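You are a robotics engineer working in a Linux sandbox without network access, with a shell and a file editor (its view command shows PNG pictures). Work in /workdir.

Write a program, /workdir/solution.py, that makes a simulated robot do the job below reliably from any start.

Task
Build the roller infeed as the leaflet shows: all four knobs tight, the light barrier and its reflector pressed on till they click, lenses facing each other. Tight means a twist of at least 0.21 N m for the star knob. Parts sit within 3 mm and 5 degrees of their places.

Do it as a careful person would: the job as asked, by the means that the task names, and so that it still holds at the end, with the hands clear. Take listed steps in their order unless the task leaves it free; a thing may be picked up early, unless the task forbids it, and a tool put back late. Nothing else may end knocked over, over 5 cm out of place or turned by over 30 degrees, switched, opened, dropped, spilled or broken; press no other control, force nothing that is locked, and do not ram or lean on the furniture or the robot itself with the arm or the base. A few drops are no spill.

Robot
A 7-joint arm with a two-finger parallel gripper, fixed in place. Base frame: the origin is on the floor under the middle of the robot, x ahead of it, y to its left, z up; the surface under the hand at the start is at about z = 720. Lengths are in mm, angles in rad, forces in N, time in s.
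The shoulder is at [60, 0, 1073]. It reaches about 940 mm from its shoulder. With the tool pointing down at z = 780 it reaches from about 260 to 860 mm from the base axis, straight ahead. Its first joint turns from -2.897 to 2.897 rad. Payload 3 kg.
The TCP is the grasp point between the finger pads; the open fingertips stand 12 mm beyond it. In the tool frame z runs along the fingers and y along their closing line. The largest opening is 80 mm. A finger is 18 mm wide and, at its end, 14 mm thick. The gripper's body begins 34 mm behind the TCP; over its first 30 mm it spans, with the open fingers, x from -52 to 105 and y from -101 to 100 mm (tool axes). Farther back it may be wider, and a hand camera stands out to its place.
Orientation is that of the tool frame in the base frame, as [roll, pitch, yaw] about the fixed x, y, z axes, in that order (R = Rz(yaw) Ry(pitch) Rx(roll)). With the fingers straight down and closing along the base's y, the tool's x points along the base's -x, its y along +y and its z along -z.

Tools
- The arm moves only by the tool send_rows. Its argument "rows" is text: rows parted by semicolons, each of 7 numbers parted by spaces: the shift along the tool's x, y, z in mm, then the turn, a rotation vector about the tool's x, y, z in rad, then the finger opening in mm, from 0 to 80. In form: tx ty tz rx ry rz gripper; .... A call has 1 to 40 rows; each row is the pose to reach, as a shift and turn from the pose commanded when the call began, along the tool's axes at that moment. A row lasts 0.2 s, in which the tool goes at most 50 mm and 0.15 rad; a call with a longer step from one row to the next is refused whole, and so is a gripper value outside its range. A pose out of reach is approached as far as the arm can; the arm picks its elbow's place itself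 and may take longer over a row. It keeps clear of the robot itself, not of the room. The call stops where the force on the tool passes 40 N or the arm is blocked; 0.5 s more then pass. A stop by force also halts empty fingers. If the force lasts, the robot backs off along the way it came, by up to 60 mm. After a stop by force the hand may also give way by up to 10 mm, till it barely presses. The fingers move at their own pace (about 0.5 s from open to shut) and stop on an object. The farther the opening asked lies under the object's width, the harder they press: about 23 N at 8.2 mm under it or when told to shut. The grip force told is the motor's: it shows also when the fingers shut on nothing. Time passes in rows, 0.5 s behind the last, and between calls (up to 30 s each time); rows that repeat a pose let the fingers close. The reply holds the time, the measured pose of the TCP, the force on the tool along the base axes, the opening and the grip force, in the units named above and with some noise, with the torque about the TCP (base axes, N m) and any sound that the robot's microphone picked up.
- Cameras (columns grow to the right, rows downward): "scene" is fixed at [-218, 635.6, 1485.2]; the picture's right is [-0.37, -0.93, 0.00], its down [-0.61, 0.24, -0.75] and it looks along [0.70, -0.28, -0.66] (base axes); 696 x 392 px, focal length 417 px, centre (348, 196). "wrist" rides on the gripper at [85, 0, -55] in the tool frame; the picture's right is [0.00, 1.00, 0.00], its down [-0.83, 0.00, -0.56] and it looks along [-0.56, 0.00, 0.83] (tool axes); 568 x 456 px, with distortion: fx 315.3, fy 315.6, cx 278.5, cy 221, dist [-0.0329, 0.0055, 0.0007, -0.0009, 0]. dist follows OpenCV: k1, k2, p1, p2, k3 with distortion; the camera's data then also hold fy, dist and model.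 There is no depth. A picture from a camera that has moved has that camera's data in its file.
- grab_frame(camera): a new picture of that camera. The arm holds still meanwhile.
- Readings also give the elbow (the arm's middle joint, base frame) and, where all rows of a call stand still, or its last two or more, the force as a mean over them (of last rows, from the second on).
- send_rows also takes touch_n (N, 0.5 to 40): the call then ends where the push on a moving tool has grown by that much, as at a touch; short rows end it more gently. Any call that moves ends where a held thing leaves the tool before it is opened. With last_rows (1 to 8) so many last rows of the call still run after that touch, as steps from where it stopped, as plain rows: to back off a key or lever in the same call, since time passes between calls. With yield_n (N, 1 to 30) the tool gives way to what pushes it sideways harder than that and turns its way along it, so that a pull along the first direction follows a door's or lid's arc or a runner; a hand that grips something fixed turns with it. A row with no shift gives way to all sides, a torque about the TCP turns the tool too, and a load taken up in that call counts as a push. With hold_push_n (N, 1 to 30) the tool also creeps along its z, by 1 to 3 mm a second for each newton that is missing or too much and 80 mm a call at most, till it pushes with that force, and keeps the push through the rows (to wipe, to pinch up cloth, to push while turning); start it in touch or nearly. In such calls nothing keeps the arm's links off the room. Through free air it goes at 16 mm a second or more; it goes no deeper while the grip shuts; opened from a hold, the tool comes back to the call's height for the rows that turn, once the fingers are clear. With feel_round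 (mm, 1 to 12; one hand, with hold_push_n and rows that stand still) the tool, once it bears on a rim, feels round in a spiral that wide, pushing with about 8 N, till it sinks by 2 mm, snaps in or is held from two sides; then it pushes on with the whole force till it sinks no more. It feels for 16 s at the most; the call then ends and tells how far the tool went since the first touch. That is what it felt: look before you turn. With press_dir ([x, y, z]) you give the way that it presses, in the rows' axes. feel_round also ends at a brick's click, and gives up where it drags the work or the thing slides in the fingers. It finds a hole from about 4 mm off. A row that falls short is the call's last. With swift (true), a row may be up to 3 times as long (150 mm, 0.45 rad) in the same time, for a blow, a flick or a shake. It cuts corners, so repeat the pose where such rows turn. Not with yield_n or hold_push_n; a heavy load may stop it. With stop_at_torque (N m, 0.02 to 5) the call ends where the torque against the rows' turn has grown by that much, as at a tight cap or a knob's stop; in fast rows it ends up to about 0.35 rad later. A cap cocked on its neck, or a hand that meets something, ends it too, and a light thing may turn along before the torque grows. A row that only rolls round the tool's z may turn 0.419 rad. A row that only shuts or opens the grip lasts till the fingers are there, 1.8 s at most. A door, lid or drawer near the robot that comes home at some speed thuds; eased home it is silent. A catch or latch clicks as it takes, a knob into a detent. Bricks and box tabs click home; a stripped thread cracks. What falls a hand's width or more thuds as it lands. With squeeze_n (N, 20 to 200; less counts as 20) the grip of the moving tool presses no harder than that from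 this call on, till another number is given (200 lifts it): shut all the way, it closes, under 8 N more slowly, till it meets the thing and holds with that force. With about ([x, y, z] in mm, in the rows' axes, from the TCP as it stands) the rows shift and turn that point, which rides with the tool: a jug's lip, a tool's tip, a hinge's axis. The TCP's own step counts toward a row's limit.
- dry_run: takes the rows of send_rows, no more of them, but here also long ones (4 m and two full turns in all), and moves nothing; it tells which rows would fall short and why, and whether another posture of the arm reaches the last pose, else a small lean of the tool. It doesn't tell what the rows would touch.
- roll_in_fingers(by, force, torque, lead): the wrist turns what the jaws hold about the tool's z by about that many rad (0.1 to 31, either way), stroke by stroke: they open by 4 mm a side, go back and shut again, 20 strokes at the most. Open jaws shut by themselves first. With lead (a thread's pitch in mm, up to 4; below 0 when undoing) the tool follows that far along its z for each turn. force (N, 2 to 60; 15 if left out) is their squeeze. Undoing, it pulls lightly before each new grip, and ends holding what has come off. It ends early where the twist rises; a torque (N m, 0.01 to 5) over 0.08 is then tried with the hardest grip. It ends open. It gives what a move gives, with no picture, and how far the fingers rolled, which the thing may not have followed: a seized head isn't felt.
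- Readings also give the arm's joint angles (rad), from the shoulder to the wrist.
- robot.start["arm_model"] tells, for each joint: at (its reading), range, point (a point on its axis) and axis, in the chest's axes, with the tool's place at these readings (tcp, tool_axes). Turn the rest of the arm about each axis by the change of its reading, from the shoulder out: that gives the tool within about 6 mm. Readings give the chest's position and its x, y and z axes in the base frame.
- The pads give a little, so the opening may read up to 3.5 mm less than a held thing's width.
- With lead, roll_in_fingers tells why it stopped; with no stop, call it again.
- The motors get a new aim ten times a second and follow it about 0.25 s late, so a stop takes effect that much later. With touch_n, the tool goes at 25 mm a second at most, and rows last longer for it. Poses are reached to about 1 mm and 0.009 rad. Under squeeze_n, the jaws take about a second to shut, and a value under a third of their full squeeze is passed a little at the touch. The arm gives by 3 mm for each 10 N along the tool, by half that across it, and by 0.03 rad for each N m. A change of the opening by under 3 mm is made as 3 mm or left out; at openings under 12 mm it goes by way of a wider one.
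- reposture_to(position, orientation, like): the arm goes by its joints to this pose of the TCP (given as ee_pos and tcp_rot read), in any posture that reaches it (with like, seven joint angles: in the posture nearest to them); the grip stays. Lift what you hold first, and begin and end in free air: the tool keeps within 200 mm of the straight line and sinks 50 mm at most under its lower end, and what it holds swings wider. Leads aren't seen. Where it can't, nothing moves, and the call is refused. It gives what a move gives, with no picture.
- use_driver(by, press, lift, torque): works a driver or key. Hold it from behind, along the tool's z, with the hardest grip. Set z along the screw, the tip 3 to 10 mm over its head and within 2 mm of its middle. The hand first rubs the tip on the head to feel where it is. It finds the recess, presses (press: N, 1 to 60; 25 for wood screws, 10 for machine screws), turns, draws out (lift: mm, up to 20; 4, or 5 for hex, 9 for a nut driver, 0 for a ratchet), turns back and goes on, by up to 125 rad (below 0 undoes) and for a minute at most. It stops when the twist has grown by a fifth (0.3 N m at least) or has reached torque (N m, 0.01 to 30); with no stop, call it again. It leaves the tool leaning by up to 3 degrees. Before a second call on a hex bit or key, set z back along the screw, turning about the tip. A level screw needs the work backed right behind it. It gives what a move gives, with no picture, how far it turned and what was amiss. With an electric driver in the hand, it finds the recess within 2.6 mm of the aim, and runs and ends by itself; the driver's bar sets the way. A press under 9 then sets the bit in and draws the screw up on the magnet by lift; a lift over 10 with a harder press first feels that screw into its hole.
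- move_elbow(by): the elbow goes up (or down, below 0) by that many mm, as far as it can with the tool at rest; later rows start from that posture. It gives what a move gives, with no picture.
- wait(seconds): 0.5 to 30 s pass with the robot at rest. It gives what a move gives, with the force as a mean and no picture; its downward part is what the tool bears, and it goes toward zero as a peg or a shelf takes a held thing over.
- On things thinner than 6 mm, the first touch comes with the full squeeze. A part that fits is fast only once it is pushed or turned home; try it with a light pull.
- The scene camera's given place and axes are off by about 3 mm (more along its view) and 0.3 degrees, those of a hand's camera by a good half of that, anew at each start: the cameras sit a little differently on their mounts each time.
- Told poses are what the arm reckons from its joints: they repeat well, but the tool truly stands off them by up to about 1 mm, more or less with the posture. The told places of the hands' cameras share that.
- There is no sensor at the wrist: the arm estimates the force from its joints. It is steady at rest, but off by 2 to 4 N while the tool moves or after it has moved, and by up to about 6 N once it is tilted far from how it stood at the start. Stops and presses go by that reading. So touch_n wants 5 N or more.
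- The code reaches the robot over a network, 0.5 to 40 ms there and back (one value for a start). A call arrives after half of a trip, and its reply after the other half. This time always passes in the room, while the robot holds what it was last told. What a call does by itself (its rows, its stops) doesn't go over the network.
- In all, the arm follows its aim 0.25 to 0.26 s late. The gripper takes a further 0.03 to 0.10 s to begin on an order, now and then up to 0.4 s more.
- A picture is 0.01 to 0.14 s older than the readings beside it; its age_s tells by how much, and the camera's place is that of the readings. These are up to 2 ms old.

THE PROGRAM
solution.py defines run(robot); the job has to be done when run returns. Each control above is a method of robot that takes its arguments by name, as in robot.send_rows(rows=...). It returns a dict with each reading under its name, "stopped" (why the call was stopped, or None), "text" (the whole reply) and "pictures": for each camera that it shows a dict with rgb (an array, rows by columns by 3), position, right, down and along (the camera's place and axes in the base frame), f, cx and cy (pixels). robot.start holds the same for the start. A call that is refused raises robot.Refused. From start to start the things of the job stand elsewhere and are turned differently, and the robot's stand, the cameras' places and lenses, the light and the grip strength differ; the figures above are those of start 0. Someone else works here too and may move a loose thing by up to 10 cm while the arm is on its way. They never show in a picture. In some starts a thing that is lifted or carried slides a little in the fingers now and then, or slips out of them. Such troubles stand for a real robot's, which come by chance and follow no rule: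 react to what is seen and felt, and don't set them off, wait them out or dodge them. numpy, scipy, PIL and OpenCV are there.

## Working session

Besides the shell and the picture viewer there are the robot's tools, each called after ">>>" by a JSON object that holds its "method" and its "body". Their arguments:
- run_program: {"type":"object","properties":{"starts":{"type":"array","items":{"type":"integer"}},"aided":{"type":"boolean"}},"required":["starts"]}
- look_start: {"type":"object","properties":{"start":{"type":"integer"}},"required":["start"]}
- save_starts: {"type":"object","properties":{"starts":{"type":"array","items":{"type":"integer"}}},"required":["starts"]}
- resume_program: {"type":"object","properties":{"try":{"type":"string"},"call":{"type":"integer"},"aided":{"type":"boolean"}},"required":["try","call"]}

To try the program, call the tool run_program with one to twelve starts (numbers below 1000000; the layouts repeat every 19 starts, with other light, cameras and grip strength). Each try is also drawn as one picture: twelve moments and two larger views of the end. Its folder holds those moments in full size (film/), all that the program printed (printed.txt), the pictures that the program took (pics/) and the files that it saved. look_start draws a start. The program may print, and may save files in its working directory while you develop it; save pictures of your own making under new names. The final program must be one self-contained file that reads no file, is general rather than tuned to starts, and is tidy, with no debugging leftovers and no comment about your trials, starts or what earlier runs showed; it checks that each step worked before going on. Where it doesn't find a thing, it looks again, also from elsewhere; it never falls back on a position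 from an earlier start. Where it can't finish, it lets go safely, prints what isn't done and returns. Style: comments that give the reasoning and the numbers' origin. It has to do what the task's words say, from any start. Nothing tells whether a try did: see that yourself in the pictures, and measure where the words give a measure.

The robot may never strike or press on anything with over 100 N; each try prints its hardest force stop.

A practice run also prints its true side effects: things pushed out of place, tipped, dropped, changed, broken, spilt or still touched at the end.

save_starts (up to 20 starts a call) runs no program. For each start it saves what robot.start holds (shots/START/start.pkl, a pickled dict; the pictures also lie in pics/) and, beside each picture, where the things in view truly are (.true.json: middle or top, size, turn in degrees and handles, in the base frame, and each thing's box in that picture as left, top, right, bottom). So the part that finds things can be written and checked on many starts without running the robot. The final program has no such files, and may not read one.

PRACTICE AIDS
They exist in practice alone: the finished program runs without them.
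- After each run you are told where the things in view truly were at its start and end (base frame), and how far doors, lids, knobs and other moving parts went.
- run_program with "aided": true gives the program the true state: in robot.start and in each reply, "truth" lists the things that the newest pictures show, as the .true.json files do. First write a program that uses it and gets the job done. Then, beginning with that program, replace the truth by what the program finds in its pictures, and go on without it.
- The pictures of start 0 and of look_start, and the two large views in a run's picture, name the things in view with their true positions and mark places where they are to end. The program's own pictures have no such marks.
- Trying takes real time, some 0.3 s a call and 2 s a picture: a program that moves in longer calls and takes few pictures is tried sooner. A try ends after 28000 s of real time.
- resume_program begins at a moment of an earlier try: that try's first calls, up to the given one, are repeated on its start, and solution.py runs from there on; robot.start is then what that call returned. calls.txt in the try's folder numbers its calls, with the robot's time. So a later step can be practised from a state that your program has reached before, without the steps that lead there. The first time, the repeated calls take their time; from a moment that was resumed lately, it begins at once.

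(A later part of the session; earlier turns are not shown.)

```bash
cd /workdir; cat src/38_relief.py src/40_arm.py src/45_plan.py
```

```text
# ---------------------------------------------------------------------------
# What stands in the way: heights over the bench, on a grid in the base frame.
# ---------------------------------------------------------------------------

CELL = 2.0
GRID_CORNER, GRID_SIZE = np.array([-500.0, -1100.0]), (800, 1100)  # covers all that the arm reaches
GRID = GRID_CORNER + CELL * np.indices(GRID_SIZE, np.float32).transpose(1, 2, 0)
# The leaflets are tents of card. Stereo shows them leaning back by 31 degrees, 262 mm high.
LEAFLET_SLOPE, TALLEST = np.tan(np.radians(59)), 280.0


def cells(points):
    index = np.rint((points[..., :2] - GRID_CORNER) / CELL).astype(int).clip(0, np.array(GRID_SIZE) - 1)
    return index[..., 0], index[..., 1]


def grown(grid, by):
    size = 2 * int(round(by / CELL)) + 1
    form = cv2.MORPH_ELLIPSE if size < 30 else cv2.MORPH_RECT  # wide ellipses are slow
    return cv2.dilate(grid, cv2.getStructuringElement(form, (size, size)))


def stereo(left, right, known):
    """Points on whatever has texture and isn't known, from two views side by side."""
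    width, height = left.size
    focal, base = left.focal[0], right.eye - left.eye
    down = unit(np.cross(left.pose[:3, 2], base))
    u, v = np.meshgrid(np.arange(width), np.arange(height))
    rays = np.dstack([(u - width / 2) / focal, (v - height / 2) / focal, np.ones(u.shape)]) @ np.array(
        [unit(base), down, np.cross(unit(base), down)])
    greys, usable = [], []
    for view in (left, right):
        pixels = view.project(view.eye + 100 * rays)
        greys.append(sample(cv2.GaussianBlur(view.tones[..., 0], (0, 0), 0.7), pixels).astype(np.uint8))
        usable.append(view.within(pixels) & (sample(cv2.erode(view.clear(known), np.ones((11, 11))), pixels) > 0))
    matcher = cv2.StereoSGBM_create(0, 64, 7, P1=200, P2=1600, disp12MaxDiff=1, uniquenessRatio=15,
                                    speckleWindowSize=150, speckleRange=1, mode=cv2.STEREO_SGBM_MODE_HH)
    padded = [cv2.copyMakeBorder(grey, 0, 0, 64, 0, cv2.BORDER_REPLICATE) for grey in greys]
    disparity = matcher.compute(*padded)[:, 64:] / 16
    textured = np.abs(cv2.Sobel(greys[0], cv2.CV_32F, 1, 0)) / 8 > 3  # grey levels a pixel: over the grain
    good = (disparity > 5) & textured & usable[0] & usable[1][v, (u - disparity).astype(int).clip(0, width - 1)]
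    return left.eye + rays[good] * (focal * np.linalg.norm(base) / disparity[good])[:, None]


def bench_behind(views, points, known=(), inset=1):
    """For each point, in how many views the bench's colour, or a known thing, shows there."""
    count = np.zeros(len(points), int)
    for view in views:
        mask = (np.uint8(view.shade("bench") > 0.5) | view.outline(*known)) & view.clear()
        pixels = view.project(points)
        inside = view.within(pixels)
        if inside.any():
            count[inside] += sample(cv2.erode(mask, np.ones((2 * inset + 1,) * 2)), pixels[inside]) > 0
    return count


def leaflet_heights(points, bare):
    """Heights of the leaflets, of which stereo gives only the print.

    Each is the best vote for a foot line. It runs on till the bench shows bare, and what lies
    behind its ridge counts as just as high.
    """
    heights = np.zeros(GRID_SIZE, np.float32)
    points = points[(points[:, 2] > TABLE + 60) & (points[:, 2] < TABLE + TALLEST)][::3]
    while len(points) > 100:
        back = (points[:, 2] - TABLE) / LEAFLET_SLOPE
        votes = []
        for angle in np.radians(np.arange(360)):
            way = np.array([np.cos(angle), np.sin(angle)])
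            counts, edges = np.histogram(points[:, :2] @ way - back, 400, (0, 1600))
            counts = np.convolve(counts, [1, 2, 1], "same") / 2
            votes.append((counts.max(), edges[counts.argmax()] + 2, way))
        count, foot, way = max(votes, key=lambda vote: vote[0])
        if count < 100:
            break
        along = np.array([-way[1], way[0]])
        off, at = np.abs(points[:, :2] @ way - back - foot), points[:, :2] @ along
        line = np.median(at[off < 6]) + np.arange(-450, 451, CELL)
        open_bench = bare[cells(line[:, None] * along + (foot + 25) * way)]
        low = line[(line < line[225]) & open_bench].max(initial=line[0])
        high = line[(line > line[225]) & open_bench].min(initial=line[-1])
        ramp = ((GRID @ way - foot) * LEAFLET_SLOPE).clip(0, TALLEST)
        if high - low > 100 and points[off < 6, 2].std() > 25:  # not a sliver, nor a low heap
            heights = np.maximum(heights, ramp * (np.abs(GRID @ along - (low + high) / 2) < (high - low) / 2))
        points = points[(off > 25) | (np.abs(at - (low + high) / 2) > (high - low) / 2 + 25) & (off > 6)]
    return heights.astype(np.float32)


def inland(bare):
    """For each cell, how far it lies within the rim of the bench top as seen."""
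    _, labels, sizes, _ = cv2.connectedComponentsWithStats(np.uint8(bare))
    rim = cv2.convexHull(cv2.findNonZero(np.uint8(labels == 1 + sizes[1:, cv2.CC_STAT_AREA].argmax())))
    return CELL * cv2.distanceTransform(cv2.fillConvexPoly(np.zeros(GRID_SIZE, np.uint8), rim, 1), cv2.DIST_L2, 5)


def clutter_heights(points, bare):
    """Heights of the other things. A true surface gives several points in each 10 mm cube.

    Plain faces give no stereo: what covers the bench counts as high as the points near it, up to 50 mm.
    """
    points = points[(points[:, 2] > TABLE + 20) & (points[:, 2] < TABLE + TALLEST)]
    _, cube, count = np.unique(points // 10, axis=0, return_inverse=True, return_counts=True)
    points = points[count[cube] >= 6]
    heights = np.zeros(GRID_SIZE, np.float32)
    np.maximum.at(heights, cells(points), points[:, 2] - TABLE)
    covered = cv2.morphologyEx(np.uint8(~bare & (inland(bare) > 24)), cv2.MORPH_OPEN, np.ones((7, 7)))
    heights *= grown(covered, 12)
    return np.maximum(heights, np.minimum(grown(heights, 100), 50) * covered)


# ---------------------------------------------------------------------------
# The hand and the arm.
# ---------------------------------------------------------------------------

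@functools.cache
def fingers(gap, margin=0):
    """Both fingers in the tool's axes, fattened by a margin. They flare toward the body."""
    inner, outer, half = gap / 2 - margin / 2, gap / 2 + 14 + margin, 9.5 + margin
    side = np.array([(inner, 12.5), (outer, 12.5), (outer, -8), (outer + 12, -25), (outer + 12, -40),
                     (inner + 8, -40), (inner + 8, -22), (inner, -11)])
    return Shape("black", Prism(side, -half, half, "x"), Prism(side * [-1, 1], -half, half, "x"))


# The body, its plug, the camera on its bracket, and the arm's last link. The outer sizes are the
# task's; the rest is measured from the hand's outline in the scene camera.
BODY = Shape("metal", box(-22, 22, -101, 101, -60, -34), box(-32, 32, -101, 101, -100, -50),
             box(-52, -22, -17, 17, -84, -48),
             Prism([(-84, 20), (-64, 20), (-64, 75), (-52, 97), (-72, 109), (-88, 90)], -26, 26, "y"),
             Prism(circle(55, facets=12), -260, -100))
LINK_RADIUS = 60.0  # of the wrist and the forearm
# Headings are counted from the radial direction. The last joint is at mid-range at this one.
MID_HEADING = 0.785
HOVER = 35.0  # the hand comes and goes along its z for this far
HALF_STEP = np.array([0.5, 0.5, 0.5, 0.0045, 0.0045, 0.0045])  # the task: poses are reached to 1 mm and 0.009 rad


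def down(heading, lean=0.0):
    """The tool pointing down with its camera behind it, then leaned toward the heading."""
    return turn(Z * heading) @ turn(-Y * lean) @ pose(axes=np.diag([-1.0, 1, -1]))


def radial(point):
    return bearing(np.asarray(point)[:3] - SHOULDER)


def polar(T):
    """A tool pose as radius, bearing, height, tilt (two) and heading.

    Straight lines in these numbers go round the robot, and never through the last joint's stop.
    """
    way = radial(T[:3, 3])
    local = turn(-Z * way) @ pose(axes=T[:3, :3])
    tilt = unit(np.cross(-Z, local[:3, 2])) * angle_between(-Z, local[:3, 2])
    heading = wrap(bearing(-(turn(-tilt) @ local)[:3, 0]) - MID_HEADING) + MID_HEADING
    return np.array([np.linalg.norm((T[:3, 3] - SHOULDER)[:2]), way, T[2, 3], *tilt[:2], heading])


def from_polar(numbers):
    radius, way, height, tilt_x, tilt_y, heading = numbers
    return (shift(*SHOULDER[:2], height) @ turn(Z * way) @ shift(radius) @ turn([tilt_x, tilt_y, 0])
            @ down(heading))


def aloft(way):
    """An easy pose at that bearing, higher than anything on the bench."""
    return from_polar([480, way, TABLE + 360, 0, 0, 0])


def sweep(start, goal, mm, rad):
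    """Poses from start to goal, both included, about so far apart."""
    a, b = polar(start), polar(goal)
    step = b - a
    length = np.linalg.norm([step[0], step[1] * max(a[0], b[0]), step[2]])
    count = int(max(length / mm, (np.linalg.norm(step[3:]) + abs(step[1])) / rad)) + 1
    return [from_polar(numbers) for numbers in np.linspace(a, b, count + 1)]


def divided(poses, mm, rad):
    """The way through these poses in even rows of at most that length, without the first pose."""
    steps = [six_of(inverse(a) @ b) for a, b in zip(poses, poses[1:])]
    ends = np.cumsum([0, *(max(np.linalg.norm(s[:3]) / mm, np.linalg.norm(s[3:]) / rad, 1e-6) for s in steps)])
    rows = []
    for at in spaced(0, ends[-1], 1)[1:]:
        k = min(np.searchsorted(ends, at), len(steps)) - 1
        rows.append(poses[k] @ nudge(steps[k] * (at - ends[k]) / (ends[k + 1] - ends[k])))
    return rows


def within_reach(tools):
    """A quick first test. By the arm's model, the wrist lies 207 mm behind the TCP and 88 mm off the
    tool's axis, and gets 720 mm from the shoulder."""
    shoulder = np.einsum("nij,ni->nj", tools[:, :3, :3], SHOULDER - tools[:, :3, 3])
    return np.hypot(np.hypot(shoulder[:, 0], shoulder[:, 1]) - 88, shoulder[:, 2] + 207) < 720


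class Linkage:
    """The arm's joints, to tell beforehand where a way leads them."""

    def __init__(self, start):
        model = start["arm_model"]
        chest = pose(start["chest position"], np.transpose(start["chest axes"]))
        self.points, self.axes = apply(chest, model["point"]), unit(model["axis"]) @ chest[:3, :3].T
        self.at, self.range = np.array(model["at"]), np.array(model["range"])
        self.range[3, 0] = 0.47  # the elbow is stretched here, as its links are cranked
        self.tool = chest @ pose(model["tcp"], Rotation.from_matrix(np.transpose(model["tool_axes"])).as_matrix())

    def place(self, joints):
        """The tool's pose, and a point on each joint's axis and its direction."""
        T, lines = np.eye(4), []
        turns = Rotation.from_rotvec(self.axes * (joints - self.at)[:, None]).as_matrix()
        for turned, point, axis in zip(turns, self.points, self.axes):
            lines.append((apply(T, point), T[:3, :3] @ axis))
            T = T @ pose(point - turned @ point, turned)
        return T @ self.tool, *map(np.array, zip(*lines))

    def track(self, joints, poses, margin):
        """The joints at the last pose, or None if one comes within the margin of its limit.

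        Like the robot, it takes the least change of the joints for each step.
        """
        low = np.minimum(self.range[:, 0] + margin, joints - 0.02)  # a joint that is past it may come back
        high = np.maximum(self.range[:, 1] - margin, joints + 0.02)
        for goal in [*poses, poses[-1], poses[-1]]:
            tool, points, axes = self.place(joints)
            J = np.c_[np.cross(axes, tool[:3, 3] - points) / 1000, axes].T
            miss = np.r_[(goal[:3, 3] - tool[:3, 3]) / 1000, turn_of(goal @ inverse(tool))]
            joints = joints + J.T @ np.linalg.solve(J @ J.T + 1e-5 * np.eye(6), miss)
            if (joints < low).any() or (joints > high).any():
                return None
        return joints if np.linalg.norm(miss) < 0.002 else None

    def posture(self, tool):
        """The joints for this pose with the elbow up, or None if the arm can't keep it with ease."""
        joints = np.array([radial(tool[:3, 3]), 0.4, 0, 1.9, 0, HALF - 2.3, -polar(tool)[5]])
        joints = joints.clip(self.range[:, 0] + 0.17, self.range[:, 1] - 0.17)
        return self.track(joints, sweep(self.place(joints)[0], tool, 60, 0.2), 0.15)

    def wrist(self, joints):
        """Middles of balls that cover the wrist, with its bulge to the left, and the forearm."""
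        _, points, axes = self.place(joints)
        return np.r_[[points[5] + 65 * axes[5]], np.linspace(points[5], points[3], 6)]


class Arm:
    """Moves the robot through poses, and keeps its last readings."""

    def __init__(self, robot):
        self.robot, self.linkage = robot, Linkage(robot.start)
        self.note(robot.start)
        self.aim, self.opening = self.tool, 80.0
        self.camera = inverse(self.tool) @ told_pose(robot.start["pictures"]["wrist"])

    def note(self, reply):
        self.reply, self.gap, self.joints = reply, reply["finger_gap"], np.array(reply["joint angles"])
        self.tool = pose(reply["ee_pos"], Rotation.from_euler("xyz", reply["tcp_rot"]).as_matrix())

    def do(self, control, **arguments):
        """A control after which the robot aims at where it stands. Returns the reply's text."""
        self.note(control(**arguments))
        self.aim = self.tool
        return self.reply["text"]

    def follow(self, poses, free=True, **options):
        """One row for each pose. Returns whether a touch or twist that was asked for ended them.

        The robot's true aim lies within half a step of its resolution from where it stands, but only
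        if the hand is `free`: what it grips may hold it off its aim.
        """
        for first in range(0, len(poses), 40):
            batch = poses[first:first + 40]
            rows = ";".join(" ".join(f"{n:.4f}" for n in (*six_of(inverse(self.aim) @ T), self.opening))
                            for T in batch)
            text = self.do(self.robot.send_rows, rows=rows, **options)
            stopped = self.reply["stopped"] or ""
            if "left the tool" in stopped:
                raise Setback("the part slipped out of the fingers")
            if "asked" in stopped:
                return True
            if "hold_push_n" not in options:
                if stopped or "out of reach" in text:
                    raise Setback(stopped or "out of reach")
                miss = six_of(inverse(self.tool) @ batch[-1])
                self.aim = self.tool @ nudge(miss.clip(-HALF_STEP, HALF_STEP) if free else miss)
        return False

    def line(self, goal, mm=20, **options):
        """Straight to a pose. The last row is repeated, as the arm follows late."""
        return self.follow([*divided([self.aim, goal], mm, 0.13), goal], **options)

    def press(self, poses, force, **options):
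        """Follows poses while it pushes straight down with that force."""
        self.follow(poses, hold_push_n=force, press_dir=(-self.aim[2, :3]).tolist(), **options)

    def set_jaws(self, opening, **options):
        self.opening = opening
        self.follow([self.aim] * 3, free=False, **options)

    def reaches(self, poses):
        return self.linkage.track(self.joints, poses, 0.04) is not None

    def back_off(self, by=HOVER, **options):
        """Draws the open hand back along its z, or straight up where the arm is too short for that."""
        back = self.aim @ shift(z=-by)
        self.line(back if self.reaches(divided([self.aim, back], 8, 1)) else shift(z=by) @ self.aim, 8, **options)

    def straighten(self, drift):
        """Undoes a drift of the elbow to one side of more than so many rad; the plans count on it being up."""
        joints = self.linkage.posture(self.aim)
        if joints is not None and np.abs(joints - self.joints).max() > drift:
            self.do(self.robot.reposture_to, position=self.aim[:3, 3].tolist(), like=joints.tolist(),
                    orientation=Rotation.from_matrix(self.aim[:3, :3]).as_euler("xyz").tolist())


# ---------------------------------------------------------------------------
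# Planning: where the hand has room, how to hold a part, and where to set it down for a new hold.
# ---------------------------------------------------------------------------

class Relief:
    """The heights of the fixed things and of some (shape, pose), and the room that they leave."""

    def __init__(self, fixed, things, linkage, margin):
        self.linkage, self.margin, self.tight = linkage, margin, fixed.copy()
        for shape, T in things:
            points = apply(T, shape.skin(1.4))
            np.maximum.at(self.tight, cells(points), points[:, 2] - TABLE)
        self.roomy, self.wide = grown(self.tight, margin), grown(self.tight, LINK_RADIUS)

    @staticmethod
    def room(heights, points):
        return (points[:, 2] - TABLE - heights[cells(points)]).min(initial=np.inf)

    def body_room(self, tool):
        """The room under the hand beyond the margin. Its rounded edges give it 3 mm more than BODY."""
        return self.room(self.roomy, apply(tool, BODY.skin(10))) + 3 - self.margin

    def finger_room(self, tool, gap, margin):
        return self.room(self.tight, apply(tool, fingers(round(gap), margin).skin(3)))

    def standoff(self, tool, gap):
        """How far back along its z the hand must be to go straight up or down past all things."""
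        for by in HOVER + np.arange(0, 80, 10):
            back = tool @ shift(z=-by)
            if self.finger_room(back, gap, 5) > 0 and self.body_room(back) > 0:
                return by
        return HOVER

    def handiest(self, spots, point):
        """The spots in order: near the point, with nothing high round them, and at an easy reach."""
        stretch = (np.abs(np.linalg.norm(spots - SHOULDER[:2], axis=1) - 520) - 100).clip(0)
        return spots[np.argsort(np.linalg.norm(spots - point[:2], axis=1) + 2 * self.wide[cells(spots)] + 4 * stretch)]

    def admits(self, tool):
        """Whether the arm reaches this pose, with room for all but the fingers."""
        joints = self.linkage.posture(tool) if self.body_room(tool) > 0 else None
        return joints is not None and self.room(self.wide, self.linkage.wrist(joints)) > LINK_RADIUS

    def way(self, start, goal, gap, load):
        """Poses from start to goal, raised over what lies between. `load` is held: points in the tool's axes.

        They keep low, since a part that falls from higher up bounces and rolls farther.
        """
        hand, poses = np.vstack([BODY.skin(10), fingers(round(gap), 2).skin(6)]), sweep(start, goal, 10, 0.06)
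        need = np.array([max(15 - self.room(self.roomy, apply(T, hand)), 6 - self.room(self.roomy, apply(T, load)), 0)
                         for T in poses])
        apart = np.abs(np.subtract.outer(*[np.arange(len(poses))] * 2))
        lift = (need - 8 * (apart - 3).clip(0)).max(1)  # ramps, level for 3 steps since rows cut corners
        return [start, *(shift(z=up) @ T for up, T in zip(lift, poses)), goal]


# The tool's pose in the part's axes: as it comes to take the part, and once the jaws are shut.
Hold = collections.namedtuple("Hold", "coming pose width cost firm")
# One carry: the openings to take the part and to let it go, its pose then, and whether that is its seat.
Move = collections.namedtuple("Move", "hold take goal leave seated")
# How much wider than the part the jaws open, and the margin asked for round the fingers then.
# The last is for the rollers, whose gaps are barely wider than a finger.
SLACKS = ((16, 2), (10, 0), (6, -3))
MARGINS = (8, 4, 0)  # round the hand's body; the narrow ones serve only where nothing else does
MOST_LEAN = 1.1  # beyond it the hand's plug comes down on the bench


@functools.cache
def holds_of(kind):
    """Every pinch, from both sides, at every 15 degrees about its closing line, and at every depth."""
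    holds = []
    for pinch, side, step, slant in itertools.product(kind.pinches, (1, -1), range(24), kind.slants):
        y, z = side * pinch.across, X if abs(pinch.across[2]) > 0.9 else -Z
        T, leaned = pose(pinch.point, np.c_[np.cross(y, z), y, z]), turn(Y * step * HALF / 12)
        holds += [Hold(*(U @ leaned @ shift(z=-short) for U in (T @ turn(X * slant), T)),
                       pinch.width, pinch.cost + short / 8, pinch.firm) for short in pinch.shorts]
    return holds


def carried(kind, hold):
    """Points on a held part in the tool's axes, also where it would come to if it slid and tipped on the pads."""
    held, tip = apply(inverse(hold.pose), kind.shape.skin(6)), 0.25 if hold.firm else 0.6
    return np.vstack([held, *(apply(turn(Y * angle) @ shift(z=8), held) for angle in (tip, -tip))])


@functools.cache
def clears_part(kind, index):
    """Whether the open hand keeps off the part that it is to hold."""
    hold = holds_of(kind)[index]
    points = apply(inverse(hold.pose), kind.shape.skin(6))
    return min(BODY.distance(points).min() - 3, fingers(round(hold.width) + 5).distance(points).min()) > 0


def awkwardness(tools, widths, most_lean):
    """A cost for each pose of the tool; infinite where it leans too far, is out of reach or meets the bench.

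    Slanted fingers may start nearer to the bench, as the lower one rises while it shuts.
    """
    up, height = tools[:, 2, :3], tools[:, 2, 3] - TABLE
    lean, slant = np.arccos(-up[:, 2].clip(-1, 1)), np.abs(up[:, 1])
    tips = height + 12.5 * up[:, 2] - 9 * np.abs(up[:, 0]) - (widths / 2 + 15) * slant
    body = height + (up @ BODY.corners.T).min(1)
    fine = (lean < most_lean) & (slant < 0.65) & (tips > 2.4 - 8 * slant) & (body > 6) & within_reach(tools)
    return np.where(fine, 1.5 * lean + 3 * slant, np.inf)


def twists(tools):
    """About how far the last joint stands from mid-range at each pose of the tool."""
    out = tools[:, :2, 3] - SHOULDER[:2]
    return wrap(np.arctan2(tools[:, 1, 1], tools[:, 0, 1]) - np.arctan2(out[:, 1], out[:, 0]) - QUARTER - MID_HEADING)


class Planner:
    """Finds the next carry that brings one part nearer to its seat.

    Where the part lies and at its seat, the hand must do with `relief`. Stopovers are a free choice,
    so they have to leave `ample` room.
    """

    def __init__(self, seat, frame, relief, ample, spots, blocked):
        self.kind, self.frame, self.spots, self.blocked = seat.kind, frame, spots, blocked
        self.relief, self.ample = relief, ample
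        self.seats = [frame @ seat.pose @ twin for twin in seat.kind.twins]
        self.leads_on = functools.cache(lambda numbers, stops: self.plan(np.reshape(numbers, (4, 4)), stops, ample))
        self.takes = {}  # the opening, or None, for each pose of the part and hold that has been tried

    def opening(self, tool, width, relief):
        """The widest opening with which the hand can come to this pose round a part, or None."""
        if any((np.abs(six_of(inverse(U) @ tool)) < (15, 15, 15, 0.15, 0.15, 0.15)).all() for U in self.blocked):
            return None
        if relief.finger_room(tool, width + 1, -3) < 0:  # the jaws would shut on something else
            return None
        back = tool @ shift(z=-HOVER)
        for slack, margin in SLACKS:
            gap = min(width + slack, 80)
            if min(relief.finger_room(U, gap, margin) for U in (tool, back)) > 0.5:
                return gap if relief.admits(tool) and relief.admits(back) else None
        return None

    def options(self, T, goals, seating, relief, held):
        """(hold, opening, goal) for the holds that can take the part at T, the cheapest first."""
        holds = [held] if held else holds_of(self.kind)
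        comings, poses, widths, costs, _ = map(np.array, zip(*holds))
        most_lean = self.kind.lean if seating else MOST_LEAN
        costs = costs / 2 + [awkwardness(goal @ poses, widths, most_lean) for goal in goals]
        if not held:
            costs += awkwardness(T @ comings, widths, MOST_LEAN) + 0.05 * np.abs(twists(T @ comings))
        if seating:
            costs += [0.1 * np.abs(twists(goal @ poses) - twists(T @ poses)) for goal in goals]

        for flat in np.argsort(costs, axis=None, kind="stable")[:np.isfinite(costs).sum()]:
            k, index = divmod(flat, len(holds))
            key = T.tobytes(), index
            if not held and key not in self.takes:
                gap = self.opening(T @ comings[index], widths[index], relief)
                self.takes[key] = gap if gap and clears_part(self.kind, index) else None
            if held or self.takes[key]:
                yield holds[index], None if held else self.takes[key], goals[k]

    def stopovers(self, T, rest, hold):
        """Poses on free spots in which the part rests that way: the handiest and least turned first."""
        if self.kind is STOP and abs(rest[2, 1]) > 0.9:
            yield from self.leanings(rest)
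            return
        yaw = bearing((T @ hold.pose)[:3, 1]) - bearing((rest @ hold.pose)[:3, 1])
        skin, used = self.kind.shape.skin(6), []
        for spot in self.ample.handiest(self.spots, T[:3, 3])[:120]:
            if all(np.linalg.norm(spot - other) > 50 for other in used):  # one next to those would do no better
                poses = [shift(*spot) @ turn(Z * (yaw + swing)) @ rest
                         for swing in sorted(np.radians(np.arange(-150, 181, 30)), key=abs)]
                poses = [U for U in poses if not self.ample.roomy[cells(apply(U, skin))].any()]
                used += [spot] * (len(poses) > 6)
                yield from poses

    def leanings(self, rest):
        """On its narrow tongue the end stop would topple, so it is leaned on the side of the frame."""
        tilt = 0.04  # just short of tipping it, as the smooth tongue slides out under a steeper lean
        foot = FRAME.corners[:, 1].max() + STOP.shape.corners[:, 0].max() + tilt * BEAM_TOP
        for x, side, way in itertools.product((0, 40, -40, 80, -80, 120, -120), (0, HALF), (QUARTER, -QUARTER)):
            T = self.frame @ turn(Z * side) @ shift(x, foot)
            U = T @ turn(X * tilt) @ turn(Z * (way - bearing(rest[:3, 0]))) @ shift(z=-TABLE) @ rest
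            if Relief.room(self.ample.tight, apply(U, STOP.shape.skin(3)) + 3 * T[:3, 1]) > -2:
                yield U

    def plan(self, T, stops, relief, held=None):
        """The first carry of a way to the seat with so many stopovers, or None. The hand may have a hold already."""
        if stops == 0:
            for hold, take, goal in self.options(T, self.seats, True, relief, held):
                if leave := self.opening(goal @ hold.pose, hold.width, self.relief):
                    return Move(hold, take, goal, leave, True)
            return None
        rests = {tuple((rest.pose @ twin)[2].round(2)): shift(z=TABLE) @ rest.pose @ twin
                 for rest in self.kind.rests if rest.stops < stops for twin in self.kind.twins}
        tried = set()  # attitudes of the hand on the part, each with a rest; another depth seldom does better
        for hold, take, rest in self.options(T, list(rests.values()), False, relief, held):
            attitude = tuple(np.r_[hold.coming[:3, :3].ravel(), rest[2, :3]].round(2))
            if attitude not in tried:
                tried.add(attitude)
                free = ((U, self.opening(U @ hold.pose, hold.width, self.ample)) for U in self.stopovers(T, rest, hold))
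                for goal, leave in itertools.islice(((U, gap) for U, gap in free if gap), 60):
                    if self.leads_on(tuple(goal.ravel()), stops - 1):
                        return Move(hold, take, goal, leave, False)
            if len(tried) == 10:
                break
        return None
```

```bash
cd /workdir; cat src/50_bench.py
```

```text
# ---------------------------------------------------------------------------
# The bench: what is known to be where, and the looks that find it out.
# ---------------------------------------------------------------------------

class Part:
    """A part that isn't yet counted as mounted. `fast` once it is felt to be tight or clicked home."""

    def __init__(self, kind, T):
        self.kind, self.pose, self.fast = kind, kind.snapped(T)[0], False
        self.doubts = 0  # the looks that failed to bear its pose out

    @property
    def middle(self):
        return apply(self.pose, self.kind.shape.middle)


class Bench:
    def __init__(self, robot):
        self.robot, self.arm, self.camera = robot, Arm(robot), Camera()
        self.frame = None
        self.loose, self.mounted = [], []  # parts; seats
        self.fixed = np.full(GRID_SIZE, TALLEST, np.float32)  # nothing is free before it is seen
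        self.spots = None  # places 30 mm apart with bare bench all round
        self.swings = itertools.count(-1.2, 1.7)  # headings to search from; they never repeat

    def things(self, but=None):
        """(shape, pose) of all that is known, the frame first, but for one part."""
        if self.frame is None:
            return []
        return [(FRAME, self.frame), *((s.kind.shape, self.frame @ s.pose) for s in self.mounted),
                *((p.kind.shape, p.pose) for p in self.loose if p is not but)]

    def near(self, point, radius=np.inf):
        """The loose parts within that radius of a point, the nearest first."""
        ranked = sorted(self.loose, key=lambda part: np.linalg.norm(part.middle - point))
        return [part for part in ranked if np.linalg.norm(part.middle - point) < radius]

    def relief(self, but=None, margin=MARGINS[0]):
        return Relief(self.fixed, self.things(but), self.arm.linkage, margin)

    def travel(self, goal, part=None, hold=None):
        """Goes to a pose over all that is in the way, perhaps carrying a part."""
        arm, relief = self.arm, self.relief(part)
        load = np.zeros((0, 3)) if part is None else carried(part.kind, hold)

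        def rows_to(end):
            way = relief.way(arm.aim, end, max(arm.gap, arm.opening), load)
            return [*divided(way, 20 if part else 40, 0.12), end]

        if not arm.reaches(rows := rows_to(goal)):
            arm.follow(rows_to(aloft(radial(goal[:3, 3]))))
            arm.straighten(0.1)
            if not arm.reaches(rows := rows_to(goal)):
                raise Setback("the arm doesn't reach along that way")
        arm.follow(rows)

    def look(self):
        arm = self.arm
        picture = self.robot.grab_frame(camera="wrist")["pictures"]["wrist"]
        return View(picture, self.camera, arm.tool, [(fingers(round(arm.gap), 2), arm.tool)])

    def covered(self, part, eye):
        """The share of a part that other things hide from an eye."""
        return hidden(apply(part.pose, part.kind.shape.probes[0]), eye, self.things(part)).mean()

    def look_at(self, point, distance, pitch, heading=None, part=None):
        """A view of a point, as nearly as there is room from this distance, slant and heading.

        If there is a part to be seen, views in which little of it is hidden come first.
        """
        arm, relief = self.arm, self.relief()
        heading = radial(point) if heading is None else heading
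        changes = itertools.product(np.arange(-6, 6) * HALF / 6, (0, 0.2, -0.2, 0.4, -0.4, 0.6), (1, 1.25, 1.6, 2))
        changes = sorted(changes, key=lambda c: abs(c[0]) + 2 * abs(c[1]) + 2 * c[2])
        for most_covered, (swing, tip, factor) in itertools.product((0.25, 0.5, 1), changes):
            axes = down(heading + swing, pitch + tip - angle_between(arm.camera[:3, 2], Z))
            camera = axes @ arm.camera
            eye = point - factor * distance * camera[:3, 2]
            if part and self.covered(part, eye) > most_covered:
                continue
            tool = shift(*(eye - camera[:3, 3])) @ axes
            room = min(relief.finger_room(tool, gap, 2) for gap in (0, 28, 54, 80))  # the jaws open there
            if room > 20 and relief.body_room(tool) > 15 and relief.admits(tool):
                self.travel(tool)
                arm.straighten(0.3)
                if arm.opening < 80:
                    arm.set_jaws(80)
                return self.look()
        raise Setback("no room to look from")

    def facing(self):
        """The frame's place on the bench, with y away from the robot."""
        T = level(self.frame)
        return T if T[:3, 1] @ (T[:3, 3] - SHOULDER) > 0 else T @ turn(HALF * Z)

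    def survey(self):
        """Views of the bench round the frame: a far row, which shows the leaflets, and a near one."""
        T = self.facing()
        columns = np.linspace(-400, 400, 5) * (1 if apply(inverse(T), self.arm.tool[:3, 3])[0] < 0 else -1)
        for x, y, distance, pitch in [*((x, 150, 480, 0.55) for x in columns),
                                      *((x, -140, 410, 0.15) for x in columns[::-1])]:
            yield self.look_at(apply(T, [x, y, 0]), distance, pitch)

    def beside(self, view):
        """A second view for stereo. The step slants, as stereo is blind to lines along it and print runs level."""
        self.arm.line(shift(*view.told[:3, :3] @ [24, -20, 0]) @ self.arm.aim, 40)
        return self.look()

    def map_fixed(self, pairs):
        """Maps all that isn't a known thing, and where the bench is bare."""
        views, known = [left for left, _ in pairs], self.things()
        points = np.vstack([stereo(left, right, known) for left, right in pairs])
        points = points[points[:, 2] > TABLE + 15]
        points = points[bench_behind(views, points, known, 3) == 0]
        floor = np.c_[GRID.reshape(-1, 2), np.full(GRID[..., 0].size, TABLE)]
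        bare = (bench_behind(views, floor, known) > 1).reshape(GRID_SIZE)
        leaflets, ashore = leaflet_heights(points, bare), inland(bare) > 120
        near = grown(leaflets, 60) > 0
        self.fixed = np.where(near, leaflets, clutter_heights(points[~near[cells(points)]], bare))
        for part in self.loose:
            if part.kind is ROLLER and part.middle[2] > TABLE + 18:
                # The board shows only in its rollers. It has six bays 50 mm apart, with ribs 10.5 mm high.
                across, along = np.abs(apply(inverse(part.pose), floor)[:, :2]).T.reshape(2, *GRID_SIZE)
                self.fixed = np.maximum(self.fixed, np.float32(10.5) * ((across < 38) & (along < 70)))
                bare &= (across > 135) | (along > 85)
        # A part that is dropped scatters by some 10 cm, so none is set down nearer to the bench's edge.
        self.spots = GRID[::15, ::15][((grown(np.uint8(~bare), 26) == 0) & ashore)[::15, ::15]]

    def explore(self):
        """Finds the frame, and from there all else. The arm may hide it from the scene camera, so it steps aside."""
        for way in (None, 0.0, -1.2, 1.2, -0.6, 0.6):
            if way is not None:
                self.travel(aloft(way))
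            view = View(self.robot.grab_frame(camera="scene")["pictures"]["scene"], Camera())
            view.camera.learn_tint([view])
            with contextlib.suppress(Setback):
                found = locate_frame([view], (shift(300, 0, TABLE), (1300, 1900, 56)), 7)  # all within reach
                if convincing(found, 55):
                    self.frame = found.pose
                    return self.take_stock()
        raise Setback("the frame isn't to be seen")

    def take_stock(self):
        """Calibrates the wrist camera on the roughly known frame, maps the bench and finds the parts."""
        self.camera.mount = np.eye(4)
        pairs = [(view, self.beside(view)) for view in self.survey()]
        views = [left for left, _ in pairs]
        self.camera.learn_tint(views)
        self.frame = level(locate_frame(views, (self.facing(), (700, 600, 55)), 5).pose)
        self.map_fixed(pairs)
        middle = self.facing()[:3, 3]
        around = [self.look_at(middle, 260, 0.55, radial(middle) + swing) for swing in (-1.57, 0, 1.57, 3.0)]
        self.frame = calibrate(views, around, self.camera, self.frame)
        self.find_missing(views, self.whole())
        self.map_fixed(pairs)

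    def whole(self):
        """The region in which the kit is laid out, with 10 cm to spare."""
        return self.facing() @ shift(40, -30), (1150, 720, 72)

    def missing(self, kind):
        return kind.count - sum(thing.kind is kind for thing in [*self.loose, *self.mounted])

    def find_missing(self, views, region, anyhow=False):
        """Adds the missing parts that these views show. Returns whether all are known now."""
        # A roller that falls on its like ends in the dip between two of them, 20 mm higher.
        dips = [[self.frame @ shift((a + b) / 2, y, 57.5) for y in range(-30, 31, 10)]
                for a, b in itertools.pairwise(SLOTS[:len(self.mounted)])]
        for kind in filter(self.missing, KINDS):
            fits = locate(views, kind, region, self.things(), self.missing(kind), anyhow,
                          dips if anyhow and kind is ROLLER else ())
            self.loose += [Part(kind, found.pose) for found in fits]
        return not any(map(self.missing, KINDS))

    def bears(self, shape, T, others):
        """Whether a shape at T rests on something, rather than sinking into the bench or hanging in the air."""
        points = apply(T, shape.skin(6))
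        return points[:, 2].min() > TABLE - 2 and (
            Relief.room(self.fixed, points) < 3
            or any(other.distance(apply(inverse(U), points)).min() < 4 for other, U in others))

    def confirm(self, part, views):
        """Refits a part to new views. Returns whether the last of them shows it there.

        One view tells depth poorly, and two may disagree by the arm's own error. So the freer a fit is,
        the more it must gain to be taken, in the last view too, and one that isn't borne comes last.
        """
        kind, shape, others = part.kind, part.kind.shape, self.things(part)

        def best(guesses, spread, handicap):
            fits = [fit(views, shape, T, spread, rounds=rounds, others=others) for T, rounds in guesses]
            return max((((f.share + agreement(views[-1:], shape, f.pose, others).share) / 2 - handicap
                         - 0.2 * (not self.bears(shape, f.pose, others)), f.pose) for f in fits),
                       key=lambda pair: pair[0])

        guesses = [(part.pose, WIDE), (part.pose, COARSE)]
        doubles = [] if kind.double is None else [part.pose @ kind.double]
        free = best(guesses + [(T, WIDE) for T in doubles], (8, 8, 4, 0.05, 0.05, 0.3), 0.09)
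        guesses += [(T, WIDE) for U in (free[1], *doubles) for T in kind.snapped(U, 3)[:-1][:3]]
        flat = best(guesses, (8, 8, 0.02, 0.0003, 0.0003, 0.3), 0.03)
        kept = best([(part.pose, FINE[1:])], (1, 1, 0.02, 0.0003, 0.0003, 0.03), 0)
        _, T = max(kept, flat, free, key=lambda pair: pair[0])
        least = FAIR if shape.apart(T, part.pose) < 1.5 else GOOD
        if not credible(views[-1:], shape, agreement(views[-1:], shape, T, others), others, least):
            part.doubts += 1
            return False
        part.pose = T
        return True

    def assembly(self):
        """The frame with what is mounted on it. The knobs are left out, as they end at any turn."""
        return Assembly([(FRAME, np.eye(4)), *((s.kind.shape, s.pose) for s in self.mounted if s.kind is not KNOB)])

    def fit_frame(self, views, T, spread, rounds):
        others = [(shape, U) for shape, U in self.things()[1:len(self.mounted) + 1] if shape is KNOB.shape]
        others += [(part.kind.shape, part.pose) for part in self.loose]
        return fit(views, self.assembly(), T, spread, rounds=rounds, others=others)

    def frame_in(self, view):
        """The frame's pose as one close view shows it, which cancels the errors of arm and camera there."""
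        found = self.fit_frame([view], self.frame, (1, 1, 0.5, 0.002, 0.002, 0.005), FINE)
        if found.share < FAIR:
            raise Setback("the frame isn't where it was")
        return found.pose

    def follow_frame(self, views):
        """Refits the frame if these views show enough of it, and searches round it if it has been pushed."""
        spread = (5, 5, 0.02, 0.0001, 0.0001, 0.04)
        fits = [self.fit_frame(views, self.frame, spread, WIDE)]
        if fits[0].share < GOOD and fits[0].tried > 150:
            fits += [self.fit_frame(views, T, spread, WIDE) for T in pushed_poses(views, self.assembly(), self.frame)]
        found = max(fits, key=lambda f: f.share * (f.tried > 350))
        if found.tried > 350 and found.share > GOOD:
            self.frame = found.pose

    def check_frame(self, part, hold):
        """Looks for the frame from high up, with a part in the hand."""
        views = []
        for side in (-0.2, 0.2):
            self.travel(aloft(radial(self.frame[:3, 3]) + side), part, hold)
            views.append(self.look())
            views[-1].blinds.append((part.kind.shape, self.arm.tool @ inverse(hold.pose)))
        self.follow_frame(views)

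    def review(self, views):
        """Refits the frame. Forgets the parts that these views ought to show but don't, or that are in doubt."""
        self.follow_frame(views)
        for part in list(self.loose):
            bulk, others = apply(part.pose, part.kind.shape.probes[0]), self.things(part)
            shown = {view: (view.within(view.project(bulk), 10) & ~view.hidden(bulk, others)).mean() for view in views}
            showing = sorted((view for view in views if shown[view] > 0.6), key=shown.get)
            if part.doubts > 1 or showing and not self.confirm(part, showing):
                self.loose.remove(part)

    def search(self, point):
        """Brings what is known up to date round a place where something went wrong; if need be, everywhere."""
        if self.search_round(point):
            return
        views = list(self.survey())
        self.review(views)
        if not self.find_missing(views, self.whole()):
            self.search_round(self.frame[:3, 3])

    def search_round(self, point):
        point = np.r_[point[:2], TABLE]
        swings = sorted(wrap(next(self.swings) - MID_HEADING) + MID_HEADING for _ in range(3))
        views = [self.look_at(point + 30 * Z, 280, 0.5, radial(point) + swing) for swing in swings]
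        self.review(views)
        return (self.find_missing(views, (shift(*point), (480, 480, 72)))
                or self.find_missing(views, (level(self.frame), (390, 220, 120)), anyhow=True)
                or self.find_missing(views, (shift(*point), (420, 420, 120)), anyhow=True))

    def read_marks(self, part, view):
        """Turns a sensor's pose so that its lens and socket are where they are seen."""
        kind, axes = part.kind, part.pose[:3, :3]
        doubts = [part.pose @ flip for flip in kind.alike]
        heading = bearing(axes[:, 2] if abs(axes[2, 2]) < 0.7 else axes[:, 1])
        against = np.zeros(len(doubts))
        for swing in (0, HALF, QUARTER, -QUARTER, None):
            against += [not marks_agree(view, kind, T, self.things(part)) for T in doubts]
            least, second = np.sort(against)[:2]
            if second > 2 * least or swing is None and second > least:
                part.pose = doubts[against.argmin()]
                return
            if swing is not None:
                view = self.look_at(part.middle, 170, 0.7, heading + swing, part)
        raise Setback("its lens and socket can't be told")
```

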